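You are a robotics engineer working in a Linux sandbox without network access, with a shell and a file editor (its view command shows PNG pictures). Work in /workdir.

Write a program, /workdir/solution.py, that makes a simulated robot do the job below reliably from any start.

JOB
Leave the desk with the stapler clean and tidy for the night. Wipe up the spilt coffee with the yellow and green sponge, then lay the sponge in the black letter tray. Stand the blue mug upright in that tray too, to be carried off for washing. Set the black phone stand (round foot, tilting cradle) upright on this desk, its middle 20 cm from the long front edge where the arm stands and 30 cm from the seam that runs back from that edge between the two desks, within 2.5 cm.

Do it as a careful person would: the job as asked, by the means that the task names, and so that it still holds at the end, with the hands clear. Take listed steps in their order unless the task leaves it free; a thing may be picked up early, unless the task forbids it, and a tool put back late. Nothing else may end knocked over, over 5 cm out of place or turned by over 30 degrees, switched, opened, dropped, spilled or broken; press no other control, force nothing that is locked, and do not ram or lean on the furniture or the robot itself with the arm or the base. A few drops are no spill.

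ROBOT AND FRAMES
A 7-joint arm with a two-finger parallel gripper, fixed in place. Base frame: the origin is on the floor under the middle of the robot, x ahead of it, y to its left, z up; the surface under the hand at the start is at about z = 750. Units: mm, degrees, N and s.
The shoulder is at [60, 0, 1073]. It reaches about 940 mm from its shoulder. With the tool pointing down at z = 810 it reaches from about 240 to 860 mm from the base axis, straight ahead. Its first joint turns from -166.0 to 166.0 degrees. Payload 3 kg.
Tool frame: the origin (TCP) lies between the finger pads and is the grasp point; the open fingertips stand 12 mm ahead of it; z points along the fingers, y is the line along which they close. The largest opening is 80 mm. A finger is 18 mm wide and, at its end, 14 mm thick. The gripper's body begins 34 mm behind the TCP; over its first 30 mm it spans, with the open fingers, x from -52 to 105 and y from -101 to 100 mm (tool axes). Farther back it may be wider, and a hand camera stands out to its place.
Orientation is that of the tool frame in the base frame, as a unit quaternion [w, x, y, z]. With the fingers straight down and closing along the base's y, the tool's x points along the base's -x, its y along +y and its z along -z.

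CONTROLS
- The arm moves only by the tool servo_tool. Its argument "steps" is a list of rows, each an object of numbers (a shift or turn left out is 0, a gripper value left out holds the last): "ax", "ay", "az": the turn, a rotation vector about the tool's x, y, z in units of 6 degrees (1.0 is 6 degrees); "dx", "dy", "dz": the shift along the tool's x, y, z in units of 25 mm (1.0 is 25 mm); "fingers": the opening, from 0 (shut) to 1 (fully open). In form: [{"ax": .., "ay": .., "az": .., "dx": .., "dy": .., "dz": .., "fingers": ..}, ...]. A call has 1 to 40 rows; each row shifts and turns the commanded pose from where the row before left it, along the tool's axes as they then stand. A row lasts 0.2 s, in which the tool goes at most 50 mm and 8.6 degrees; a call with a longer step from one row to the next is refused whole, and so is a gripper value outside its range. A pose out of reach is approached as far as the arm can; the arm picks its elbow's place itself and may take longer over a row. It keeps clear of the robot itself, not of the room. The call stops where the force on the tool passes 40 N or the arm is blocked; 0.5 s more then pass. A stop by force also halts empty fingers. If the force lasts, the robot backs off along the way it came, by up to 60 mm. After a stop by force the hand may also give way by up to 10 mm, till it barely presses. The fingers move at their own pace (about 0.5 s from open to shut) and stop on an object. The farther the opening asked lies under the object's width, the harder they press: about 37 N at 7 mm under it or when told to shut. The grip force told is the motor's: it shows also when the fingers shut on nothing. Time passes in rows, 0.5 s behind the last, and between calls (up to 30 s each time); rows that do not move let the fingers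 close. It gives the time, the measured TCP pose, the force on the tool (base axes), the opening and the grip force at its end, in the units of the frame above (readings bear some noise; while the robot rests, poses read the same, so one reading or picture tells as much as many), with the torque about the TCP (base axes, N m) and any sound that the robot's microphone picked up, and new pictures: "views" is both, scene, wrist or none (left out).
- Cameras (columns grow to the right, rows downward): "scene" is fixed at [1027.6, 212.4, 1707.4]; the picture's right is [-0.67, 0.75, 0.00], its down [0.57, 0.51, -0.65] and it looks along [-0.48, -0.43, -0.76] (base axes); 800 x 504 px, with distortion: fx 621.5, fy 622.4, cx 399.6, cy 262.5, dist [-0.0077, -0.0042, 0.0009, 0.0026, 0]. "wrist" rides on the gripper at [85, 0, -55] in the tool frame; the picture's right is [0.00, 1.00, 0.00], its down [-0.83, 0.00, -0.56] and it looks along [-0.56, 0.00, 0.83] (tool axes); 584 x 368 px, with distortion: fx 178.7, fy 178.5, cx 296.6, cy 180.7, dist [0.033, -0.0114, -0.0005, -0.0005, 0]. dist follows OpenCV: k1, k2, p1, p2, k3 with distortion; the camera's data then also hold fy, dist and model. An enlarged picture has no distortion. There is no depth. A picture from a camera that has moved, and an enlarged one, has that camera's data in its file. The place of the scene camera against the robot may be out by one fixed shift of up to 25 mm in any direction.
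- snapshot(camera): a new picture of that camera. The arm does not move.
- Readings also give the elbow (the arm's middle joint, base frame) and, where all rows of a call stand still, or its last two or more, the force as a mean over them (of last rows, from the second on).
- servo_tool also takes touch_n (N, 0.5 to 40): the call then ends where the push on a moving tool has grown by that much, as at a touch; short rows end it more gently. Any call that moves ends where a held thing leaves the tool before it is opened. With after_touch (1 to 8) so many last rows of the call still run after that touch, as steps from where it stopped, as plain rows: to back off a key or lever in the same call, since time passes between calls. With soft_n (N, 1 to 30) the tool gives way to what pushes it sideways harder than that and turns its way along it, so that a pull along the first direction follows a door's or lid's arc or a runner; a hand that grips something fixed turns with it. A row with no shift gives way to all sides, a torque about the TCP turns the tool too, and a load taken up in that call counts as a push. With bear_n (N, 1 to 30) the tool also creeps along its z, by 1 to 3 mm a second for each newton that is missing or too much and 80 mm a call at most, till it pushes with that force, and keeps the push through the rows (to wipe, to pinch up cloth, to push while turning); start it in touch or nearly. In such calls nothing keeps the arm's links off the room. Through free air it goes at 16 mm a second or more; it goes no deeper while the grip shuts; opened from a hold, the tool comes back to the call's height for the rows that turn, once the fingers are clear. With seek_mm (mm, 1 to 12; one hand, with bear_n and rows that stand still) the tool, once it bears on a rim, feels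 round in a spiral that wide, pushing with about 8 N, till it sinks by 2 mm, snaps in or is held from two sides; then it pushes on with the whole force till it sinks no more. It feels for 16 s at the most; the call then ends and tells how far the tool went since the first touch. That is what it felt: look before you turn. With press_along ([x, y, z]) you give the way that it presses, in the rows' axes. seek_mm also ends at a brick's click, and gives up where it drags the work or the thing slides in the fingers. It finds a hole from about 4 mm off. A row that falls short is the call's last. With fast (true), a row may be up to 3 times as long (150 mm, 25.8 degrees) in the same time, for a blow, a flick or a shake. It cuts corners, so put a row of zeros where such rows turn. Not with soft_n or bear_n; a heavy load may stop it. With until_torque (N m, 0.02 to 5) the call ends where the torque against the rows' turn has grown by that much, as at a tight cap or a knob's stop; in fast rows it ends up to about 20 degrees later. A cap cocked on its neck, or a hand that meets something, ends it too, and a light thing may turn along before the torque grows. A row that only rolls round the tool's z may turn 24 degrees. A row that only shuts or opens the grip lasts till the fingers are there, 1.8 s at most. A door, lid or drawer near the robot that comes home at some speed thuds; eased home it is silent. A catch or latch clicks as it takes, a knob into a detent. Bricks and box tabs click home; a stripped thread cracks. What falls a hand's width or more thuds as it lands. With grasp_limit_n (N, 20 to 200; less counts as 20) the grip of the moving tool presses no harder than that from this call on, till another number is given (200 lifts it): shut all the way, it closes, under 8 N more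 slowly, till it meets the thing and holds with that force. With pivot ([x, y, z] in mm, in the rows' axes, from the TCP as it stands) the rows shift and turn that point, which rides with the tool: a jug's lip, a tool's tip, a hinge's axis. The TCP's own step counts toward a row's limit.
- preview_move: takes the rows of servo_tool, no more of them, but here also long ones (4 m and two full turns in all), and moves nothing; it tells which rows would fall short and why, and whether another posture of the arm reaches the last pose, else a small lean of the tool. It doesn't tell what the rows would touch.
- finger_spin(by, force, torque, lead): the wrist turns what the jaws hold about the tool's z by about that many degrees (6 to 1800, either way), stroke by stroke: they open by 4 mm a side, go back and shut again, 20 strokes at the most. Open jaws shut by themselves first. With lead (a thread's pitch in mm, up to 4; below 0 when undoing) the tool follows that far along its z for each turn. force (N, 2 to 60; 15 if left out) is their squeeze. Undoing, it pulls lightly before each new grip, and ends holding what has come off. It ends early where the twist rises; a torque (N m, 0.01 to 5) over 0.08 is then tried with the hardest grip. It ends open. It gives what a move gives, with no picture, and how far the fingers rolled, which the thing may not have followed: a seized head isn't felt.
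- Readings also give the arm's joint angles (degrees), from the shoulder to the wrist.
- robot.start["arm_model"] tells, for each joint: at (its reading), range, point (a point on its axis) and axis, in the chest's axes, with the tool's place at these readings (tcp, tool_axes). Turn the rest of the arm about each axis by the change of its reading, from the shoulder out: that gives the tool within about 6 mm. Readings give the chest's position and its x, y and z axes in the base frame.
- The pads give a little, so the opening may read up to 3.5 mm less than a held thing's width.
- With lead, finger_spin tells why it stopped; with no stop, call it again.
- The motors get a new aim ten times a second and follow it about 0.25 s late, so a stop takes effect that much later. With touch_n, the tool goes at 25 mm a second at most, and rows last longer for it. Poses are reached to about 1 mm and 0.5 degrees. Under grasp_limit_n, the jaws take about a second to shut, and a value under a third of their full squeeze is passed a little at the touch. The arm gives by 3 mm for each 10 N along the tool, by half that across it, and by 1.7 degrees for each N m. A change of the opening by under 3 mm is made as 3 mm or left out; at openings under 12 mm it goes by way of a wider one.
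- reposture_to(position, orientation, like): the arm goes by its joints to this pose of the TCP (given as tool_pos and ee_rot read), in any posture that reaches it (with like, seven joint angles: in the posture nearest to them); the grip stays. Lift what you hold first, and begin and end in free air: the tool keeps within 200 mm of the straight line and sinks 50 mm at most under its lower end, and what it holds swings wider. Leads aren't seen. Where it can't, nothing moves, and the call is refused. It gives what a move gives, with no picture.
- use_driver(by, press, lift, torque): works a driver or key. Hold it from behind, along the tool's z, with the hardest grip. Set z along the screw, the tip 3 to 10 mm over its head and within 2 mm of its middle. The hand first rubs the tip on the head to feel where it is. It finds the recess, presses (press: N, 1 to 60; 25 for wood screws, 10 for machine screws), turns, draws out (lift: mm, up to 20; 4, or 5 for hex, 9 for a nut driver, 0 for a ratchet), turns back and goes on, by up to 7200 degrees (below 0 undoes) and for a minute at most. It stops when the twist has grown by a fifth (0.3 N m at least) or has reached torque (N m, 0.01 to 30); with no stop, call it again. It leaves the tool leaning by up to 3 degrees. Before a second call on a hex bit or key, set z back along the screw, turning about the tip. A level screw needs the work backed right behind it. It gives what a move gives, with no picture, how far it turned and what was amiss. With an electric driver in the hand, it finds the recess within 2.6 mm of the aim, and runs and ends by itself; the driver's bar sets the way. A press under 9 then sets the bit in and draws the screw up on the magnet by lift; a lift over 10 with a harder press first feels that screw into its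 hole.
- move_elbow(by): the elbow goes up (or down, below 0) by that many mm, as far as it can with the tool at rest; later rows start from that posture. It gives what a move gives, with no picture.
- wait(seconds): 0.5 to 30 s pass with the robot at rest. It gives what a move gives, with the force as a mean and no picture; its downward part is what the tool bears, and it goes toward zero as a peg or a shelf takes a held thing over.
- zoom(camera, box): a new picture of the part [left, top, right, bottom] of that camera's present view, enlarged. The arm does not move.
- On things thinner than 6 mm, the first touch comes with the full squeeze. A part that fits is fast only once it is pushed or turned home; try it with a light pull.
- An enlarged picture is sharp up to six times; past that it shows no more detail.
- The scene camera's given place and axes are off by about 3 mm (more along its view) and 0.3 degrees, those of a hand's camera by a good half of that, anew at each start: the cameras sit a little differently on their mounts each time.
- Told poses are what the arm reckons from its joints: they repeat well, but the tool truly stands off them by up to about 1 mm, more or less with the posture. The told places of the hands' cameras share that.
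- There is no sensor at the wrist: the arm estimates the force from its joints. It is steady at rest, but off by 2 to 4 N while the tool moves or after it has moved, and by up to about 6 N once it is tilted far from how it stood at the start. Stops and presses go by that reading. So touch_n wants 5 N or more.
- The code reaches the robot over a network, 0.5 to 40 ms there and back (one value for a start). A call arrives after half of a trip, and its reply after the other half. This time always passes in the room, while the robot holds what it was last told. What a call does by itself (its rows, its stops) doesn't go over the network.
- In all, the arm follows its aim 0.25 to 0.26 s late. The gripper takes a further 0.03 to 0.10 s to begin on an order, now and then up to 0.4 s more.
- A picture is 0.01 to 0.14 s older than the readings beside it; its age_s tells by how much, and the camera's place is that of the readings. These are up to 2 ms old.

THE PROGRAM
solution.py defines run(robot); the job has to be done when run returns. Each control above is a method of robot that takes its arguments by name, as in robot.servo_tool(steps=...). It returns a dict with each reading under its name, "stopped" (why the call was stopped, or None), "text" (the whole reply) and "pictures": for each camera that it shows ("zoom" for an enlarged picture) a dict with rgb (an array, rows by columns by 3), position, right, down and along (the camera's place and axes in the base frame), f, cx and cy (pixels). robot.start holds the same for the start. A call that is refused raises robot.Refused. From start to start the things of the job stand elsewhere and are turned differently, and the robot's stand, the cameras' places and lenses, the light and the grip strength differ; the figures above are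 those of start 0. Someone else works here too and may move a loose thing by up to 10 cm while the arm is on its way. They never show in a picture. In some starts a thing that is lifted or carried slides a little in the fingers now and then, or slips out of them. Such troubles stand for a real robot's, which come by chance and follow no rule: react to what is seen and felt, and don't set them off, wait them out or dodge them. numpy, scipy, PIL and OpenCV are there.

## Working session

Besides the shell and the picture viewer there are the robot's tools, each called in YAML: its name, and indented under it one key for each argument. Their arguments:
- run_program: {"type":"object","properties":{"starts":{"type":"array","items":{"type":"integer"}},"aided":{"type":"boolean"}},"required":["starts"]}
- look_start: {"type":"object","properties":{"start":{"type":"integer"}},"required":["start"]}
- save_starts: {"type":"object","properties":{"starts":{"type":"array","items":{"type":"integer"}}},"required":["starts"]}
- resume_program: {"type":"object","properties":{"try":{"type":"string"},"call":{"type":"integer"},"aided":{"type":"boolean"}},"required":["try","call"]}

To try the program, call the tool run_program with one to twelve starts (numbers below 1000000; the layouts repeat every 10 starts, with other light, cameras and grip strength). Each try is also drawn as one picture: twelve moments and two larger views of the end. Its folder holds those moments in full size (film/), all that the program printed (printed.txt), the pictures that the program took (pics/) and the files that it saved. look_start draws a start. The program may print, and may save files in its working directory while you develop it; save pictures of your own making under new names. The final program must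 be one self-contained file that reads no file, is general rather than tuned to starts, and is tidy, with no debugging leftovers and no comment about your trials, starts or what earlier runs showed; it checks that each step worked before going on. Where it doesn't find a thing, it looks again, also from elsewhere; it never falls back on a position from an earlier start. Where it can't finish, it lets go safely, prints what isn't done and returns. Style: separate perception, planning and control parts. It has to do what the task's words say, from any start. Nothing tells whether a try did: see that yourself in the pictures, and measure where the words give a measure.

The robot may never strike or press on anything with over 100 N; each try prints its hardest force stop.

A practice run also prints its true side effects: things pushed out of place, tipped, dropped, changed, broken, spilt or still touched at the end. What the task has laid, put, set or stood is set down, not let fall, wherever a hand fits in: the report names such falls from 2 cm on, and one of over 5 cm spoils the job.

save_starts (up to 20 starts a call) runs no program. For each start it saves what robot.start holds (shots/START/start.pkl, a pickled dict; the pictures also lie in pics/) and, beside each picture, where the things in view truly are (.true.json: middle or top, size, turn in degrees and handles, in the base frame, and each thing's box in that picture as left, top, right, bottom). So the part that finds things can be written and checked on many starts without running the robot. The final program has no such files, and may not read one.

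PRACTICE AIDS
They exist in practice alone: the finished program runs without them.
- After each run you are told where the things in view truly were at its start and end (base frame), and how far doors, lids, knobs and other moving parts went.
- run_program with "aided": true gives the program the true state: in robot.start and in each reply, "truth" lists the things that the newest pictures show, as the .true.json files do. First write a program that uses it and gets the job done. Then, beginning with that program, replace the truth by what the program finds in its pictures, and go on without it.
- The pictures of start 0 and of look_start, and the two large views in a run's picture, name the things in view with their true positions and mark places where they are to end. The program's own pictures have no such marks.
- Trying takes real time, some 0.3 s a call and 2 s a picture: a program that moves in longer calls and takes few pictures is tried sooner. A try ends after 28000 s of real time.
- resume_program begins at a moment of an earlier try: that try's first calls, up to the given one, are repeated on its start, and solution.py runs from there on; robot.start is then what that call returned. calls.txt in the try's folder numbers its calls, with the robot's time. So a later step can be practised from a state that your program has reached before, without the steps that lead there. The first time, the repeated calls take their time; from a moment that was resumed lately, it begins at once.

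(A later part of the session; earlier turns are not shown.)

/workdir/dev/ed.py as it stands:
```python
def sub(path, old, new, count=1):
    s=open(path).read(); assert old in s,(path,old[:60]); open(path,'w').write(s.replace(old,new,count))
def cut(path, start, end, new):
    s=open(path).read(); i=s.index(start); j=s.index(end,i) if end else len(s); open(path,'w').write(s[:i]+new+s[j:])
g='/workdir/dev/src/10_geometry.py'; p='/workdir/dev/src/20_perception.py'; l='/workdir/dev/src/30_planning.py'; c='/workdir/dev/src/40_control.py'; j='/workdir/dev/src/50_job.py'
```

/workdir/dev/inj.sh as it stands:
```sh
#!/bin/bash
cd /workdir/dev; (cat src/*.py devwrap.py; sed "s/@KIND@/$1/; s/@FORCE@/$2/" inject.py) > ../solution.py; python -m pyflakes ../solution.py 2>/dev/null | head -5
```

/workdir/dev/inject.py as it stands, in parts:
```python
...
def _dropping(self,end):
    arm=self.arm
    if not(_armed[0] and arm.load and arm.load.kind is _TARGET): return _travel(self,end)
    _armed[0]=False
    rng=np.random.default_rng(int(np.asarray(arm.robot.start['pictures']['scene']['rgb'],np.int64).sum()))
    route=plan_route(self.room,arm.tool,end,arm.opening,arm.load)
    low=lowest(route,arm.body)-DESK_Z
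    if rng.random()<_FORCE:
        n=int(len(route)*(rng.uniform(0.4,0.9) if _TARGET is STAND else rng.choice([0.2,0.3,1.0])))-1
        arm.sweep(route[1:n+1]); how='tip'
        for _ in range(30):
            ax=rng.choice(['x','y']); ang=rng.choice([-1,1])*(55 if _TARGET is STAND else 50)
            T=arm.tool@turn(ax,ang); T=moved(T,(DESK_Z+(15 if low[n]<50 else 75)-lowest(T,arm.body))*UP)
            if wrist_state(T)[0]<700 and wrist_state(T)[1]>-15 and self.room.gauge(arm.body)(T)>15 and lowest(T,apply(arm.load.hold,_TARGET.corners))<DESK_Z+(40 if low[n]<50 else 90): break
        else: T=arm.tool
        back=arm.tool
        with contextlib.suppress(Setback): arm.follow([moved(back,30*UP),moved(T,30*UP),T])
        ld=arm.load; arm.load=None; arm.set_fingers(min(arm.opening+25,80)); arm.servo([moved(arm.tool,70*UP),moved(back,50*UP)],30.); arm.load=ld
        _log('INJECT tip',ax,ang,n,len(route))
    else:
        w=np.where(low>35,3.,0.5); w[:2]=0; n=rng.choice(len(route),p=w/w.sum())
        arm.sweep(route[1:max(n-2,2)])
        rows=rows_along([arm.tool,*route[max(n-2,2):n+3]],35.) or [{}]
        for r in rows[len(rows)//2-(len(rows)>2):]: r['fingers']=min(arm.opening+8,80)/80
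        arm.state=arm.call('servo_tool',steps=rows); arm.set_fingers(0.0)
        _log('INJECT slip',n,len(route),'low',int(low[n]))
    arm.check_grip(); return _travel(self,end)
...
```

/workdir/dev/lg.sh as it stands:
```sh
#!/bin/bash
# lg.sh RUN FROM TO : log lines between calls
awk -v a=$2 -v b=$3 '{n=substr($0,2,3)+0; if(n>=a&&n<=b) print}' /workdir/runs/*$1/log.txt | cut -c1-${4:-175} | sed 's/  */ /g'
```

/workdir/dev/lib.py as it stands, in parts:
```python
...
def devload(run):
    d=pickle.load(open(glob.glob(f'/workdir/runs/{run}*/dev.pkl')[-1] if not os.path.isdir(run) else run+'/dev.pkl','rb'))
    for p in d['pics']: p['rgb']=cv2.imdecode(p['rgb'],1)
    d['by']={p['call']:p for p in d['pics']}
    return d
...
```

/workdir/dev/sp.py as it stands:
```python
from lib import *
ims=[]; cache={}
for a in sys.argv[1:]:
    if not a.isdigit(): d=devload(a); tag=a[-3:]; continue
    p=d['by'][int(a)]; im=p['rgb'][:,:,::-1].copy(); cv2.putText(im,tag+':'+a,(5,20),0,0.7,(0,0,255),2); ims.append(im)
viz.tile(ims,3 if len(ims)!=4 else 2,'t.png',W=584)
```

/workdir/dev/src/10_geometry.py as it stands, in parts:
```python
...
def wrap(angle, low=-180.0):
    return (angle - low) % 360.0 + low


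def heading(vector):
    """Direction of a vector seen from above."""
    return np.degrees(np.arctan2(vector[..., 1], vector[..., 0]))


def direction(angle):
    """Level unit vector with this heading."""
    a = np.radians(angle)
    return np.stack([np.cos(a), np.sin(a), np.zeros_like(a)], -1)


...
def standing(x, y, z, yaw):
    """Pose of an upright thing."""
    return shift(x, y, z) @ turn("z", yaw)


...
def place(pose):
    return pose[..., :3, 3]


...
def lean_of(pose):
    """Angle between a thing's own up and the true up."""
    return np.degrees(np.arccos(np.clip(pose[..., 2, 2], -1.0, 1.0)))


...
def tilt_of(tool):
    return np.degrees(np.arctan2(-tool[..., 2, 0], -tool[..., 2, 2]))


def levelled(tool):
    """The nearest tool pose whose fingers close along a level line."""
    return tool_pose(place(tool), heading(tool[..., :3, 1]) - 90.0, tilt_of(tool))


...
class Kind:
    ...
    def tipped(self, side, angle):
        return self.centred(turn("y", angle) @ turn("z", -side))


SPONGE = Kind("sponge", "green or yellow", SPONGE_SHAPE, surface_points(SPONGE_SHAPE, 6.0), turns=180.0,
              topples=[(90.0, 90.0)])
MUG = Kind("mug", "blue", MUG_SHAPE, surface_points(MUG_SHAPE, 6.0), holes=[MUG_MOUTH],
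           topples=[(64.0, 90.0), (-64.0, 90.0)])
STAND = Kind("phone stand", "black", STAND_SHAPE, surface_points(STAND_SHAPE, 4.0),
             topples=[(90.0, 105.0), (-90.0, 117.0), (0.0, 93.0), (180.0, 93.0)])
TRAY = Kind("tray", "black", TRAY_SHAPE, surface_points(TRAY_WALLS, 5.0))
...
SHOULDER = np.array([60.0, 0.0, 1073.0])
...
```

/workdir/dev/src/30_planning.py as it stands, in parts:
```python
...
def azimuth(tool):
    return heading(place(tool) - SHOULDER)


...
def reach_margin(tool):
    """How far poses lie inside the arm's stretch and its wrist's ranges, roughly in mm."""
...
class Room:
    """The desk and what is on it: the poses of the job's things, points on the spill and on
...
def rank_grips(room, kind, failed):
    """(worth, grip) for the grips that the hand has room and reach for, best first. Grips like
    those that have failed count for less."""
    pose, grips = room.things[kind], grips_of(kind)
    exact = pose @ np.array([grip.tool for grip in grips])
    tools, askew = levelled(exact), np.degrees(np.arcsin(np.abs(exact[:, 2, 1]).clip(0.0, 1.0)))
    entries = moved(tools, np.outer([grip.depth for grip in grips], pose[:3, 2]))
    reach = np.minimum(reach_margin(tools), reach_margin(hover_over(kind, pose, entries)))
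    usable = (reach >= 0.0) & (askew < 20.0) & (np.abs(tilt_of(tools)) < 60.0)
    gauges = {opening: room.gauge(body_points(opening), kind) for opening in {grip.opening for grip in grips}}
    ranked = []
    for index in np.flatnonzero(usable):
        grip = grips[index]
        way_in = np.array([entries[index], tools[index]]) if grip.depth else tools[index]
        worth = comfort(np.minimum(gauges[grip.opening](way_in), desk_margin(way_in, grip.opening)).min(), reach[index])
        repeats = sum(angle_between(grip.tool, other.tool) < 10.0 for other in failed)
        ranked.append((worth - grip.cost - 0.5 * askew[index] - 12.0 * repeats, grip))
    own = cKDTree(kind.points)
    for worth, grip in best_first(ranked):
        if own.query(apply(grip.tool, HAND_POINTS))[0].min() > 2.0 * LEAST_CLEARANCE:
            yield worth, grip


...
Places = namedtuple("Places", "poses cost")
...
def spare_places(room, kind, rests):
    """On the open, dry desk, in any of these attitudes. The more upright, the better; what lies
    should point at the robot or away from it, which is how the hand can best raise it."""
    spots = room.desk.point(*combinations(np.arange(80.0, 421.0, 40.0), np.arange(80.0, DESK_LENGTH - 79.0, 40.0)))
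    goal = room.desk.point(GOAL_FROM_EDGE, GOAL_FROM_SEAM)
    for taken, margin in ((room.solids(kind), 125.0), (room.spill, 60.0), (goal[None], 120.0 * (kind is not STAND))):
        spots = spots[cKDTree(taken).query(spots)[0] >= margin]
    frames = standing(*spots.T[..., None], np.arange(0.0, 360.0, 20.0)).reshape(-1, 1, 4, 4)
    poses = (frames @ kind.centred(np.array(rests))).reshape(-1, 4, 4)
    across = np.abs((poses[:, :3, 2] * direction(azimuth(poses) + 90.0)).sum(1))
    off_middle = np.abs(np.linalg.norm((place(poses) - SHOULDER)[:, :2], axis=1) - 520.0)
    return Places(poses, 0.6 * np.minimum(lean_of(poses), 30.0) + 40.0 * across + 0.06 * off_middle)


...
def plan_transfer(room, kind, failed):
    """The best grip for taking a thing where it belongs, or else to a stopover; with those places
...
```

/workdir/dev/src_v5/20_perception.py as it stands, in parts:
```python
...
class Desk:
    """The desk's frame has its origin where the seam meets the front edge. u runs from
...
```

```bash
cd /workdir/dev; ./lg.sh 030_start167 60 175 190 | grep -v "fit_near\|fit_resting\|fit_leaning\|REPOST" | grep -v "servo [0-9]* \[" | head -90
```

```text
[ 60 99.9] LOCATE sponge
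[ 62 102.4] PICK_UP mug
[ 62 102.4] LOCATE tray
[ 64 104.6] LOCATE mug
[ 68 110.0] plan_transfer mug op36 width6 (378.7 671.9 823.0 tw52 t0) clear 40 desk 107 reach 46 final True 2.8s
[ 72 123.2] servo 23 {'touch_n': 7.0} [378, 672] 822.4 F [0, 1, 1] w 36.2 0.1 q [54, 54, 15, 75, -15, 53, -45] 
[ 74 124.3] plan_lift [0. 0. 2.] 0.0s
[ 75 125.7] REL [ 0.5 -53.3 26.3] 2
[ 76 125.7] fit_held mug (410.4 688.3 775.3 y26 l1) m0.93 s0.86 g0.03 dx-0.9 dz-0.9 rot-0.6 0.0s
[ 76 125.7] SET_DOWN
[ 76 125.7] route n28 len428 low [24, 25, 25, 25, 25, 45, 65, 65, 55, 52] 0.9s
[ 79 131.5] TRUTH mug [451, 681, 794, -24, 58]
[ 80 134.2] TRUTH mug [403, 641, 781, -5, 89]
[ 80 134.2] INJECT tip y -50 4 28
[ 81 135.5] !! SETBACK the mug has slipped out of the fingers
[ 81 135.5] FREE_HAND
[ 81 135.5] LET_GO
[ 82 136.4] REL [ 13.5 5.7 116.6] 89
[ 82 136.4] PICK_UP mug
[ 82 136.4] LOCATE tray
[ 84 140.2] LOCATE mug
[ 88 145.4] fit_fallen mug (390.7 689.2 788.0 y-5 l90) m0.96 s1.00 g0.00 3.5s
[ 88 145.4] plan_transfer mug op36 width6 (347.9 601.7 794.9 tw21 t43) clear 40 desk 15 reach 1 final True 0.2s
[ 92 159.4] servo 26 {'touch_n': 7.0} [345, 561] 796.1 F [0, 0, 0] w 36.0 0.0 q [26, 48, 32, 127, -11, -24, -32] 
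[ 93 162.7] servo 14 {'touch_n': 7.0} [348, 603] 794.6 F [-1, 0, 0] w 36.0 0.0 q [32, 51, 31, 119, -8, -20, -32] 
[ 94 162.7] !! SETBACK the mug may have been moved
[ 94 162.7] FREE_HAND
[ 95 165.0] TRUTH mug [389, 625, 781, -17, 89]
[ 95 165.0] PICK_UP mug
[ 95 165.0] LOCATE tray
[ 97 168.8] LOCATE mug
[101 174.2] fit_fallen mug (386.6 675.0 788.0 y-17 l90) m0.96 s1.00 g0.00 3.5s
[101 174.2] plan_transfer mug op80 width75 (373.0 630.1 797.0 tw10 t0) clear 40 desk 81 reach 41 final False 0.2s
[105 186.6] servo 25 {'touch_n': 7.0} [373, 630] 795.3 F [1, 0, 1] w 79.8 0.0 q [48, 50, 19, 88, -21, 45, 2] 
[107 187.7] plan_lift [0. 0. 2.] 0.0s
[108 189.1] REL [ 1.1 -16.7 15.2] 89
[109 189.1] fit_held mug (387.0 674.0 809.9 y-19 l87) m0.84 s0.67 g0.13 dx0.4 dz-0.0 rot3.0 0.0s
[109 189.1] SET_DOWN
[109 189.1] route n23 len262 low [24, 25, 25, 25, 25, 25, 25, 25] 0.6s
[111 194.3] fit_held mug (370.1 407.0 809.9 y-38 l87) m0.87 s0.68 g0.12 dx1.0 dz-0.0 rot3.0 0.0s
[112 197.2] servo 13 {'touch_n': 5.0} [344, 371] 795.6 F [0, 2, -1] w 77.7 36.0 q [34, 20, 16, 142, -17, 18, 11] stopped in row 11: TOUCH; the commanded pose now lies on the row's line, a
[112 197.2] LET_GO
[114 199.8] TRUTH mug [356, 361, 781, -36, 89]
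[114 199.8] PICK_UP mug
[114 199.8] LOCATE tray
[116 203.6] LOCATE mug
[122 211.6] fit_fallen mug (369.9 409.1 788.0 y-36 l90) m0.95 s1.00 g0.00 3.3s
[122 211.6] plan_transfer mug op80 width75 (342.5 370.9 797.0 tw2 t0) clear 40 desk 81 reach 26 final False 0.1s
[126 223.5] servo 25 {'touch_n': 7.0} [342, 371] 795.8 F [0, 1, 0] w 80.0 0.0 q [54, 19, -1, 143, 1, 18, -3] 
[128 225.0] plan_lift [0. 0. 2.] 0.0s
[129 226.4] REL [ -0.5 -16.6 14.9] 89
[130 226.4] fit_held mug (369.4 408.2 809.6 y-37 l87) m0.88 s0.66 g0.16 dx-0.2 dz-0.2 rot3.2 0.0s
[130 226.4] SET_DOWN
[130 226.4] route n6 len2 low [24, 25] 0.1s
[132 227.8] fit_held mug (370.3 408.3 811.3 y-37 l87) m0.87 s0.68 g0.14 dx0.3 dz0.0 rot3.0 0.0s
[133 230.6] servo 13 {'touch_n': 5.0} [344, 372] 795.9 F [0, 2, -3] w 78.0 36.2 q [54, 20, -1, 143, 1, 18, -2] stopped in row 11: TOUCH; the commanded pose now lies on the row's line, as 
[133 230.6] LET_GO
[135 233.8] PICK_UP mug
[135 233.8] LOCATE tray
[137 237.6] LOCATE mug
[141 243.2] fit_fallen mug (371.0 410.2 788.0 y-36 l90) m0.95 s1.00 g0.00 3.4s
[141 243.2] plan_transfer mug op80 width75 (343.6 372.0 797.0 tw2 t0) clear 40 desk 81 reach 26 final False 0.2s
[145 255.3] servo 25 {'touch_n': 7.0} [344, 372] 795.9 F [-1, 0, 0] w 80.0 0.0 q [51, 20, 1, 143, -1, 18, -1] 
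[147 256.8] plan_lift [0. 0. 2.] 0.0s
[148 258.2] REL [ 0.7 -16.8 15. ] 89
[149 258.2] fit_held mug (370.9 409.3 809.6 y-37 l87) m0.88 s0.66 g0.15 dx-0.3 dz-0.0 rot3.1 0.0s
[149 258.2] SET_DOWN
[149 258.2] route n6 len2 low [24, 25] 0.1s
[151 259.6] fit_held mug (370.6 408.4 810.4 y-37 l87) m0.87 s0.67 g0.14 dx0.1 dz0.1 rot3.0 0.0s
[152 262.5] servo 13 {'touch_n': 5.0} [344, 371] 795.8 F [0, 0, -2] w 77.7 36.1 q [51, 20, 1, 143, -2, 18, 0] stopped in row 11: TOUCH; the commanded pose now lies on the row's line, as f
[152 262.5] LET_GO
[154 265.2] IS_IN_TRAY mug
[154 265.2] LOCATE tray
[156 269.0] LOCATE mug
[160 274.6] fit_fallen mug (371.6 408.8 788.0 y-35 l90) m0.95 s1.00 g0.00 3.1s
[160 274.6] FREE_HAND
[160 274.6] PICK_UP mug
[160 274.6] LOCATE tray
[162 281.6] LOCATE mug
[166 287.2] fit_fallen mug (371.5 408.9 788.0 y-36 l90) m0.95 s1.00 g0.00 3.2s
[166 287.2] plan_transfer mug op80 width75 (344.1 370.7 797.0 tw2 t0) clear 40 desk 81 reach 26 final False 0.2s
[170 299.0] servo 25 {'touch_n': 7.0} [345, 371] 796.4 F [1, 0, 0] w 80.0 0.0 q [48, 20, 4, 143, -5, 18, 2] 
[172 300.6] TRUTH mug [358, 361, 781, -35, 89]
[172 300.6] plan_lift [0. 0. 2.] 0.0s
[173 301.9] REL [ 1.1 -16. 15.6] 89
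[174 301.9] fit_held mug (370.8 406.8 809.3 y-37 l87) m0.88 s0.67 g0.13 dx1.4 dz-0.1 rot3.1 0.0s
[174 301.9] SET_DOWN
[174 301.9] route n6 len3 low [24, 25] 0.1s
```

```bash
cd /workdir/dev && grep -n "INJECT\|SETBACK\|passes\|40 N\|force" /workdir/runs/030_start163/log.txt | cut -c1-220 | sed 's/  */ /g' | head -20; grep INJECT /workdir/runs/030*/log.txt | sed 's/  */ /g'
```

```text
78:[ 59 86.6] !! SETBACK the mug may have been moved
109:[ 81 118.0] servo 1 [461, 680] 852.1 F [-2, 0, -1] w 29.9 0.1 q [55, 54, 6, 70, -8, 46, 9] stopped in row 1: the force on the tool passed its limit at 40 N (the readings are from after the stop); the c 
112:[ 82 119.3] INJECT tip x -50 5 23
113:[ 83 120.5] !! SETBACK the mug has slipped out of the fingers
164:[104 158.2] !! SETBACK the sponge may have been moved
/workdir/runs/030_start160/log.txt:[ 80 137.3] INJECT tip y -50 31 32
/workdir/runs/030_start161/log.txt:[ 71 120.8] INJECT slip 26 28 low 65
/workdir/runs/030_start162/log.txt:[ 70 116.9] INJECT tip x 50 4 26
/workdir/runs/030_start163/log.txt:[ 82 119.3] INJECT tip x -50 5 23
/workdir/runs/030_start164/log.txt:[ 90 138.4] INJECT slip 15 24 low 95
/workdir/runs/030_start167/log.txt:[ 80 134.2] INJECT tip y -50 4 28
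```

```bash
cd /workdir/dev && cat w1.py | head -30; cat > q16.py <<'E'
from lib import *
d=devload('030_start167'); D=d['desk']
def mk():
    room=Room(Desk(D['corner'],D['inward'],D['along'],D['depth']))
    room.things[TRAY]=d['things']['tray']; room.things[SPONGE]=d['things']['sponge']; return room
for kind in (MUG,STAND):
  for top in kind.topples:
    for dirn in (0,180):
        out=[]
        for r in (400,460,520,580,640,700,760):
            room=mk(); az=60 if r<560 else 70
            rest=kind.tipped(*top); h=heading(rest[:3,2])
            room.things[kind]=standing(*(SHOULDER[:2]+r*direction(az)[:2]),750,az+dirn-h)@rest
            p=plan_transfer(room,kind,[])
            if p is None: out.append('  none  '); continue
            T=levelled(room.things[kind]@p[0].tool)
            st='F' if p[2] else ('U' if lean_of(p[1].poses).max()<30 else '-')
            out.append('%s t%3.0f r%2.0f'%(st,tilt_of(T),min(reach_margin(T),99)))
        print(kind.name[:5],top,'away  ' if dirn==0 else 'toward',' | '.join(out),flush=True)
E
time python3 q16.py
```

```text
from lib import *
def mkroom(d):
    D=d['desk']; room=Room(Desk(D['corner'],D['inward'],D['along'],D['depth']))
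    for k,v in d['things'].items(): room.things[K[k]]=v
    room.spill=d['spill']; room.clutter=d['clutter']; return room
if __name__=='__main__':
  for run,calls in (('018_start115',(155,157,159,161)),('018_start117',(131,133,135,137))):
    d=devload(run); room=mkroom(d); room.things.pop(STAND,None)
    views=[devview(d['by'][c]) for c in calls]
    tr=[t for t in d['by'][calls[0]]['truth'] if t['name'].startswith('phone stand')]
    print([(t['name'],t.get('centre'),t.get('yaw'),t.get('tilt')) for t in tr])
    sc=Scout(None); sc.room=room
    target=np.array(tr[0]['centre'],float)+[15,-10,0]
    spots=sc.likely_spots(STAND,views,target); print(np.round(spots))
    iso=[sc.isolate(v,STAND,spots[0]) for v in views]
    t=time.time(); s=fit_fallen(STAND,iso,spots[:3],750,room.clutter); print(time.time()-t)
    print(STAND.middle(s.pose),place(s.pose),yaw_of(s.pose),lean_of(s.pose),s.match,s.seen)
    viz.tile([overlay(v,STAND,s.pose) for v in views],2,'t%s.png'%run[-1],W=584)
    room.things[STAND]=s.pose
    t=time.time(); plan=plan_transfer(room,STAND,[]); print('transfer',time.time()-t, plan and (plan[0][2:],plan[2],len(plan[1].poses)))
    if plan:
        T=levelled(s.pose@plan[0].tool); print(place(T),twist(T),tilt_of(T))
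        r=plan_release(room,Load(STAND,plan[0].hold),plan[0].opening,plan[1],T); print(r[0],place(r[1]),twist(r[1]),tilt_of(r[1]),lean_of(r[1]@plan[0].hold))
mug (64.0, 90.0) away   F t-58 r71 | F t-58 r76 | F t-43 r68 | - t  0 r32 | - t  0 r36 | - t  0 r41 | - t  0 r38
mug (64.0, 90.0) toward - t  0 r22 | - t  0 r25 | - t  0 r29 | - t  0 r32 | - t  0 r36 | - t  0 r41 | F t-43 r 2
mug (-64.0, 90.0) away   F t-50 r65 | F t-50 r69 | F t-50 r46 | - t  0 r32 | - t  0 r36 | - t  0 r41 | - t  0 r38
mug (-64.0, 90.0) toward - t  0 r22 | - t  0 r25 | - t  0 r29 | - t  0 r32 | - t  0 r36 | - t  0 r41 | F t-43 r 2
phone (90.0, 105.0) away   F t 31 r30 | F t 31 r30 | F t 31 r30 | F t 31 r30 | F t 31 r23 | U t 13 r30 | U t  1 r17
phone (90.0, 105.0) toward U t 13 r 5 | U t 13 r10 | F t 25 r 2 | F t 31 r 0 | F t 31 r 5 | F t 31 r 9 | F t 31 r14
phone (-90.0, 117.0) away   U t 19 r30 | U t 25 r30 | U t 25 r30 | U t 25 r30 | U t 25 r30 | U t 19 r 6 | - t  5 r32
phone (-90.0, 117.0) toward U t 13 r 5 | U t 19 r 3 | U t 19 r 7 | U t 19 r11 | U t 19 r16 | U t 19 r20 | U t 19 r25
phone (0.0, 93.0) away   F t-48 r62 | F t-48 r66 | F t-48 r71 | F t-43 r26 | F t 25 r31 | F t 19 r 4 | U t -5 r31
phone (0.0, 93.0) toward F t 13 r 6 | F t 19 r 4 | F t 25 r 2 | F t 25 r 6 | F t 25 r10 | F t 25 r15 | F t-43 r 2
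phone (180.0, 93.0) away   F t-48 r62 | F t-48 r66 | F t-48 r71 | F t-43 r26 | F t 25 r29 | F t 19 r 4 | U t -5 r29
phone (180.0, 93.0) toward F t 13 r 6 | F t 19 r 4 | F t 25 r 2 | F t 25 r 6 | F t 25 r10 | F t 25 r15 | F t-43 r 2
real	0m44.580s
user	0m42.892s
sys	0m1.754s
```

```bash
cd /workdir/dev && python3 - <<'E'
from ed import *
sub(l,'''what lies
    should point at the robot or away from it, which is how the hand can best raise it."""''','''what lies
    should point away from the robot, which is how the hand can best raise it."""''')
sub(l,'''    across = np.abs((poses[:, :3, 2] * direction(azimuth(poses) + 90.0)).sum(1))
    off_middle = np.abs(np.linalg.norm((place(poses) - SHOULDER)[:, :2], axis=1) - 520.0)
    return Places(poses, 0.6 * np.minimum(lean_of(poses), 30.0) + 40.0 * across + 0.06 * off_middle)
''','''    lean, radius = lean_of(poses), np.linalg.norm((place(poses) - SHOULDER)[:, :2], axis=1)
    astray = np.abs(wrap(heading(poses[:, :3, 2]) - azimuth(poses)))
    lying_cost = 18.0 + 0.6 * astray + 0.2 * np.abs(radius - 480.0)
    return Places(poses, np.where(lean > 30.0, lying_cost, 0.6 * lean + 0.06 * np.abs(radius - 520.0)))
''')
sub(l,"0.5 * askew[index]","1.0 * askew[index]")
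sub(l,"- 1.0 * askew[index]","- askew[index]")
E
sed -i 's/rng.choice(\[0.2,0.3,1.0\])/rng.choice([0.2,0.3])/' inject.py; ./inj.sh mug 1.0
```

```text
(no output)
```

run_program:
  starts: [167,165,168,169]
  aided: true

```text
start 167: the program ran to its end; ended at 1108 s after 543 calls; force stops 0; side effects: mug tipped; picture: runs/031_start167/film.png
truly, at the start (base frame, mm): sponge middle [277.0, 520.0, 766.0]; letter tray top [764.0, 513.0, 754.0], turned -127.0 degrees; mug middle [427.0, 695.0, 797.0], turned 26.0 degrees; phone stand middle [291.0, 804.0, 760.0], turned 9.0 degrees; front right desk top [500.0, 540.0, 750.0], turned 0.0 degrees; stapler arm middle [226.0, 736.0, 792.0], turned to 0.0 degrees (shut 0.0, open 7.0); staple magazine middle [223.0, 736.0, 771.0], turned to -0.0 degrees (shut 0.0, open 6.0); stapler middle [224.0, 736.0, 763.0], turned 10.0 degrees
truly, at the end (base frame, mm): sponge middle [682.0, 548.0, 770.0]; letter tray top [764.0, 513.0, 754.0], turned -127.0 degrees; mug middle [371.0, 420.0, 781.0], turned 140.0 degrees; phone stand middle [291.0, 804.0, 760.0], turned 9.0 degrees; front right desk top [500.0, 540.0, 750.0], turned 0.0 degrees
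truly, parts that move: stapler arm turns from 0 (shut) to 7 (open) degrees: 0 at the start, 0 to 0 on the way, 0 at the end; staple magazine turns from 0 (shut) to 6 (open) degrees: -0 at the start, -0 to -0 on the way, -0 at the end; phone stand cradle turns from 0 (shut) to 50 (open) degrees: 0 at the start, 0 to 0 on the way, 0 at the end; ball head thumb screw turns from 0 (shut) to 180 (open) degrees: 0 at the start, 0 to 0 on the way, 0 at the end; ball head camera plate turns from 0 (shut) to 120 (open) degrees: -0 at the start, -0 to -0 on the way, -0 at the end; clamp jaw slides from 0 (shut) to 32 (open) mm: -0 at the start, -0 to -0 on the way, -0 at the end; front right office chair backrest turns from 0 (shut) to 2 (open) degrees: -0 at the start, -0 to -0 on the way, -0 at the end; front right office chair seat turns from 0 (shut) to 12 (open) degrees: -0 at the start, -0 to -0 on the way, -0 at the end
Setback in trying to put the mug in the tray: the mug has slipped out of the fingers.
Setback in trying to put the mug in the tray: the mug may have been moved.
Setback in trying to put the mug in the tray: its check failed.
Setback in trying to put the mug in the tray: the mug may have been moved.
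Setback in trying to put the mug in the tray: its check failed.
Setback in trying to put the mug in the tray: its check failed.
Setback in trying to put the mug in the tray: its check failed.
Setback in trying to put the mug in the tray: its check failed.
Not done: put the mug in the tray.

start 165: the program ran to its end; ended at 205 s after 126 calls; force stops 0; side effects: none; picture: runs/031_start165/film.png
truly, at the start (base frame, mm): sponge middle [479.0, 297.0, 766.0]; letter tray top [827.0, 420.0, 754.0], turned 35.0 degrees; mug middle [483.0, 725.0, 797.0], turned -54.0 degrees; phone stand middle [321.0, 828.0, 760.0], turned 180.0 degrees; front right desk top [550.0, 540.0, 750.0], turned 0.0 degrees
truly, at the end (base frame, mm): sponge middle [796.0, 397.0, 770.0]; letter tray top [827.0, 420.0, 754.0], turned 35.0 degrees; mug middle [773.0, 480.0, 801.0], turned -9.0 degrees; phone stand middle [321.0, 828.0, 760.0], turned 180.0 degrees; front right desk top [550.0, 540.0, 750.0], turned 0.0 degrees
truly, parts that move: front right office chair backrest turns from 0 (shut) to 2 (open) degrees: -0 at the start, -0 to -0 on the way, -0 at the end; stapler arm turns from 0 (shut) to 7 (open) degrees: 0 at the start, 0 to 0 on the way, 0 at the end; phone stand cradle turns from 0 (shut) to 50 (open) degrees: 0 at the start, 0 to 0 on the way, 0 at the end; staple magazine turns from 0 (shut) to 6 (open) degrees: -0 at the start, -0 to -0 on the way, -0 at the end; clamp jaw slides from 0 (shut) to 32 (open) mm: -0 at the start, -0 to -0 on the way, -0 at the end; ball head camera plate turns from 0 (shut) to 120 (open) degrees: -0 at the start, -0 to -0 on the way, -0 at the end; ball head thumb screw turns from 0 (shut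) to 180 (open) degrees: 0 at the start, 0 to 0 on the way, 0 at the end; front right office chair seat turns from 0 (shut) to 12 (open) degrees: -0 at the start, -0 to -0 on the way, -0 at the end
Setback in trying to put the mug in the tray: the mug has slipped out of the fingers.
The desk is clean and tidy.

start 168: the program ran to its end; ended at 177 s after 115 calls; force stops 0; side effects: sponge was laid on the spill, not wiped over it; picture: runs/031_start168/film.png
truly, at the start (base frame, mm): sponge middle [286.0, -315.0, 766.0]; letter tray top [385.0, -646.0, 754.0], turned -130.0 degrees; mug middle [715.0, -403.0, 797.0], turned 35.0 degrees; phone stand middle [768.0, -239.0, 760.0], turned 53.0 degrees; front right desk top [490.0, -450.0, 750.0], turned -90.0 degrees; letter tray middle [385.0, -646.0, 782.0], turned -130.0 degrees
truly, at the end (base frame, mm): sponge middle [343.0, -559.0, 770.0]; letter tray top [385.0, -646.0, 754.0], turned -130.0 degrees; mug middle [480.0, -673.0, 801.0], turned 8.0 degrees; phone stand middle [768.0, -239.0, 760.0], turned 53.0 degrees; front right desk top [490.0, -450.0, 750.0], turned -90.0 degrees
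truly, parts that move: clamp jaw slides from 0 (shut) to 32 (open) mm: -0 at the start, -0 to -0 on the way, -0 at the end; phone stand cradle turns from 0 (shut) to 50 (open) degrees: 0 at the start, 0 to 0 on the way, 0 at the end; stapler arm turns from 0 (shut) to 7 (open) degrees: 0 at the start, 0 to 0 on the way, 0 at the end; staple magazine turns from 0 (shut) to 6 (open) degrees: -0 at the start, -0 to -0 on the way, -0 at the end; ball head camera plate turns from 0 (shut) to 120 (open) degrees: -0 at the start, -0 to -0 on the way, -0 at the end; ball head thumb screw turns from 0 (shut) to 180 (open) degrees: 0 at the start, 0 to 0 on the way, 0 at the end; front right office chair backrest turns from 0 (shut) to 2 (open) degrees: -0 at the start, -0 to -0 on the way, -0 at the end; front right office chair seat turns from 0 (shut) to 12 (open) degrees: -0 at the start, -0 to -0 on the way, -0 at the end
Setback in trying to put the mug in the tray: the mug has slipped out of the fingers.
The desk is clean and tidy.

start 169: the program ran to its end; ended at 187 s after 111 calls; force stops 0; side effects: none; picture: runs/031_start169/film.png
truly, at the start (base frame, mm): sponge middle [269.0, -418.0, 766.0]; letter tray top [464.0, -814.0, 754.0], turned -48.0 degrees; mug middle [578.0, -495.0, 797.0], turned 0.0 degrees; phone stand middle [754.0, -241.0, 760.0], turned -81.0 degrees; front right desk top [490.0, -450.0, 750.0], turned -90.0 degrees; stapler arm middle [686.0, -176.0, 792.0], turned to 0.0 degrees (shut 0.0, open 7.0); staple magazine middle [686.0, -173.0, 771.0], turned to -0.0 degrees (shut 0.0, open 6.0); stapler middle [686.0, -174.0, 763.0], turned -80.0 degrees; phone stand cradle middle [758.0, -238.0, 787.0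], turned to 0.0 degrees (shut 0.0, open 50.0); camera ball head middle [743.0, -139.0, 767.0], turned -90.0 degrees; ball head thumb screw middle [746.0, -110.0, 768.0], turned to 0.0 degrees (shut 0.0, open 180.0); ball head camera plate middle [767.0, -158.0, 767.0], turned to -0.0 degrees (shut 0.0, open 120.0)
truly, at the end (base frame, mm): sponge middle [427.0, -771.0, 770.0]; letter tray top [464.0, -814.0, 754.0], turned -48.0 degrees; mug middle [519.0, -709.0, 801.0], turned -33.0 degrees; phone stand middle [754.0, -241.0, 760.0], turned -81.0 degrees; front right desk top [490.0, -450.0, 750.0], turned -90.0 degrees
truly, parts that move: stapler arm turns from 0 (shut) to 7 (open) degrees: 0 at the start, 0 to 0 on the way, 0 at the end; staple magazine turns from 0 (shut) to 6 (open) degrees: -0 at the start, -0 to -0 on the way, -0 at the end; phone stand cradle turns from 0 (shut) to 50 (open) degrees: 0 at the start, 0 to 0 on the way, 0 at the end; ball head thumb screw turns from 0 (shut) to 180 (open) degrees: 0 at the start, 0 to 0 on the way, 0 at the end; ball head camera plate turns from 0 (shut) to 120 (open) degrees: -0 at the start, -0 to -0 on the way, -0 at the end; front right office chair backrest turns from 0 (shut) to 2 (open) degrees: -0 at the start, -0 to -0 on the way, -0 at the end; clamp jaw slides from 0 (shut) to 32 (open) mm: -0 at the start, -0 to -0 on the way, -0 at the end; front right office chair seat turns from 0 (shut) to 12 (open) degrees: -0 at the start, -0 to -0 on the way, -0 at the end
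Setback in trying to put the mug in the tray: the mug has slipped out of the fingers.
The desk is clean and tidy.
```

```bash
cd /workdir/dev && grep -h "INJECT\|fit_fallen\|plan_transfer mug" /workdir/runs/031_start16[589]/log.txt | cut -c1-170 | sed 's/  */ /g'; echo; ./lg.sh 031_start167 79 190 190 | grep -v "fit_near\|fit_resting\|fit_leaning\|REPOST\|LOCATE\|plan_lift" | grep -v "servo [0-9]* \[" | head -80
```

```text
[ 75 121.1] plan_transfer mug op36 width6 (444.5 761.6 829.2 tw-12 t25) clear 27 desk 82 reach 20 final True 3.0s
[ 87 141.2] INJECT tip y -50 6 25
[ 95 152.7] fit_fallen mug (511.8 694.9 750.0 y-43 l0) m0.90 s1.00 g0.00 3.2s
[ 95 152.7] plan_transfer mug op36 width6 (485.5 719.5 829.2 tw-13 t25) clear 40 desk 82 reach 32 final True 0.8s
[ 63 91.8] plan_transfer mug op36 width6 (670.8 -432.3 823.0 tw-21 t0) clear 30 desk 107 reach 47 final True 0.5s
[ 75 111.7] INJECT tip x -50 3 22
[ 83 124.2] fit_fallen mug (717.5 -400.2 750.0 y32 l0) m0.87 s1.00 g0.00 3.0s
[ 83 124.2] plan_transfer mug op36 width6 (706.9 -365.8 823.0 tw47 t0) clear 37 desk 107 reach 46 final True 0.5s
[ 61 95.6] plan_transfer mug op36 width6 (524.1 -494.2 823.0 tw136 t0) clear 40 desk 107 reach 41 final True 0.5s
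[ 73 120.1] INJECT tip x 50 2 19
[ 81 135.0] fit_fallen mug (593.7 -492.0 750.0 y4 l0) m0.89 s1.00 g0.00 3.3s
[ 81 135.0] plan_transfer mug op36 width6 (557.8 -494.6 823.0 tw-41 t0) clear 40 desk 107 reach 42 final True 0.6s

[ 81 133.4] TRUTH mug [452, 697, 802, 16, 48]
[ 82 135.9] TRUTH mug [417, 649, 781, -9, 89]
[ 82 135.9] INJECT tip y -50 4 28
[ 83 137.2] !! SETBACK the mug has slipped out of the fingers
[ 83 137.2] FREE_HAND
[ 83 137.2] LET_GO
[ 84 138.1] REL [ 12.6 -9.7 117.2] 89
[ 84 138.1] PICK_UP mug
[ 90 147.1] fit_fallen mug (408.5 697.8 788.0 y-9 l90) m0.96 s1.00 g0.00 3.2s
[ 90 147.1] plan_transfer mug op36 width6 (359.6 613.6 794.9 tw17 t43) clear 40 desk 15 reach 1 final True 0.2s
[ 94 160.9] servo 26 {'touch_n': 7.0} [354, 575] 794.3 F [1, 0, -1] w 36.0 0.1 q [33, 48, 26, 123, -11, -25, -25] 
[ 95 164.0] servo 13 {'touch_n': 7.0} [360, 613] 794.4 F [0, 0, 0] w 36.0 0.0 q [36, 50, 26, 116, -9, -20, -25] 
[ 96 164.0] !! SETBACK the mug may have been moved
[ 96 164.0] FREE_HAND
[ 97 166.3] TRUTH mug [401, 631, 781, -20, 89]
[ 97 166.3] PICK_UP mug
[104 176.0] fit_fallen mug (402.0 681.1 788.0 y-21 l90) m0.95 s1.00 g0.00 3.3s
[104 176.0] plan_transfer mug op80 width75 (385.5 637.1 797.0 tw6 t0) clear 40 desk 81 reach 42 final False 0.1s
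[108 188.1] servo 25 {'touch_n': 7.0} [386, 638] 795.7 F [0, 1, 0] w 79.8 0.1 q [50, 52, 16, 84, -18, 47, 3] 
[111 190.8] REL [ 0.9 -15.9 15. ] 89
[112 190.8] fit_held mug (401.4 679.9 809.6 y-22 l87) m0.84 s0.68 g0.12 dx1.1 dz-0.0 rot3.0 0.0s
[112 190.8] SET_DOWN
[112 190.8] route n43 len228 low [24, 25, 25, 25, 25, 25, 25, 25, 25, 25, 25, 25, 25, 25, 25] 1.1s
[118 204.1] fit_held mug (352.6 376.2 810.2 y138 l87) m0.84 s0.67 g0.13 dx0.6 dz-0.0 rot3.0 0.0s
[119 207.2] servo 13 {'touch_n': 5.0} [383, 411] 795.5 F [1, 1, -3] w 77.7 36.5 q [30, 27, 19, 131, -21, 24, -163] stopped in row 12: TOUCH; the commanded pose now lies on the row's line,
[119 207.2] LET_GO
[121 209.8] TRUTH mug [372, 421, 781, 140, 89]
[121 209.8] PICK_UP mug
[130 227.9] fit_fallen mug (415.6 449.1 794.1 y137 l94) m0.92 s1.00 g0.03 3.1s
[130 227.9] plan_transfer mug op80 width75 (384.5 413.2 800.0 tw-3 t4) clear 40 desk 83 reach 26 final False 0.1s
[134 239.8] servo 26 {'touch_n': 7.0} [385, 413] 801.0 F [0, 0, 1] w 80.0 0.2 q [66, 25, -12, 134, 15, 18, -8] 
[137 242.8] REL [ 3.7 15.4 20.6] 89
[138 242.8] fit_held mug (411.1 443.7 810.9 y139 l90) m0.81 s0.85 g0.20 dx6.2 dz5.1 rot4.4 0.0s
[138 242.8] SET_DOWN
[138 242.8] route n48 len10 low [23, 25, 25, 25, 25, 25, 25, 25, 25, 25, 25, 25, 25, 25, 25, 25] 0.9s
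[141 254.1] fit_held mug (352.4 374.6 817.5 y-42 l93) m0.66 s0.87 g0.02 dx-0.3 dz1.6 rot0.8 0.0s
[142 257.1] servo 13 {'touch_n': 5.0} [380, 406] 803.6 F [0, 1, -3] w 77.4 35.7 q [33, 27, 18, 127, -13, 37, -168] stopped in row 12: TOUCH; the commanded pose now lies on the row's line,
[142 257.1] LET_GO
[144 259.8] TRUTH mug [392, 395, 781, -40, 89]
[144 259.8] PICK_UP mug
[151 275.8] fit_fallen mug (410.1 441.7 788.0 y-40 l90) m0.95 s1.00 g0.00 3.3s
[151 275.8] plan_transfer mug op80 width75 (379.7 405.9 797.0 tw-2 t0) clear 40 desk 81 reach 29 final False 0.1s
[155 287.7] servo 25 {'touch_n': 7.0} [380, 406] 798.6 F [0, 1, 1] w 80.0 0.1 q [50, 24, 2, 133, -2, 23, 4] 
[158 290.6] REL [ 0.2 -16.6 18.5] 89
[159 290.6] fit_held mug (409.7 440.9 813.8 y-40 l89) m0.82 s0.67 g0.02 dx-0.1 dz0.2 rot0.6 0.0s
[159 290.6] SET_DOWN
[159 290.6] route n47 len8 low [26, 25, 25, 25, 25, 25, 25, 25, 25, 25, 25, 25, 25, 25, 25, 25] 0.9s
[166 305.2] fit_held mug (352.3 374.8 812.6 y139 l90) m0.71 s0.67 g0.01 dx-0.4 dz-0.0 rot0.2 0.0s
[167 307.9] servo 13 {'touch_n': 5.0} [384, 411] 798.6 F [0, 0, -3] w 77.7 36.2 q [45, 25, 6, 132, -6, 24, -174] stopped in row 10: TOUCH; the commanded pose now lies on the row's line, a
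[167 307.9] LET_GO
[169 311.1] TRUTH mug [372, 421, 781, 140, 89]
[169 311.1] IS_IN_TRAY mug
[176 326.9] fit_fallen mug (415.8 449.3 794.1 y138 l94) m0.92 s1.00 g0.04 3.2s
[176 326.9] FREE_HAND
[176 326.9] PICK_UP mug
[182 339.1] fit_fallen mug (416.5 449.0 794.6 y137 l94) m0.92 s1.00 g0.03 3.1s
[182 339.1] plan_transfer mug op80 width75 (385.1 413.3 800.2 tw-3 t4) clear 40 desk 83 reach 25 final False 0.1s
[186 350.7] servo 26 {'touch_n': 7.0} [385, 414] 799.3 F [0, 1, 1] w 80.0 0.1 q [60, 25, -7, 134, 8, 17, -3] 
[189 353.7] REL [ 5.1 14.9 19. ] 89
[190 353.7] fit_held mug (415.7 448.3 816.9 y137 l95) m0.77 s0.75 g0.13 dx2.0 dz2.1 rot-0.0 0.0s
[190 353.7] SET_DOWN
[190 353.7] route n48 len5 low [24, 25, 25, 25, 25, 25, 25, 25, 25, 25, 25, 25, 25, 25, 25, 25] 0.8s
```

```bash
cd /workdir/dev && ./lg.sh 031_start167 90 96 190 | grep fit_near | tail -3; python3 - <<'E'
from lib import *
d=devload('031_start167'); print([c for c in d['by'] if 88<c<132])
E
python3 sp.py 031_start167 90 93 96 128 130 133
```

```text
[ 90 147.1] fit_near mug (408.5 697.8 788.0 y-9 l90) m0.96 s1.00 g0.00 d0.3 0.0s
[ 93 155.0] fit_near mug (410.8 702.1 788.0 y-10 l90) m0.67 s1.00 g0.04 d4.8 0.0s
[ 96 164.0] fit_near mug (408.5 697.3 788.0 y-9 l90) m0.41 s0.98 g0.02 d0.5 0.0s
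[90, 93, 96, 100, 102, 104, 107, 109, 112, 118, 126, 128, 130]
```

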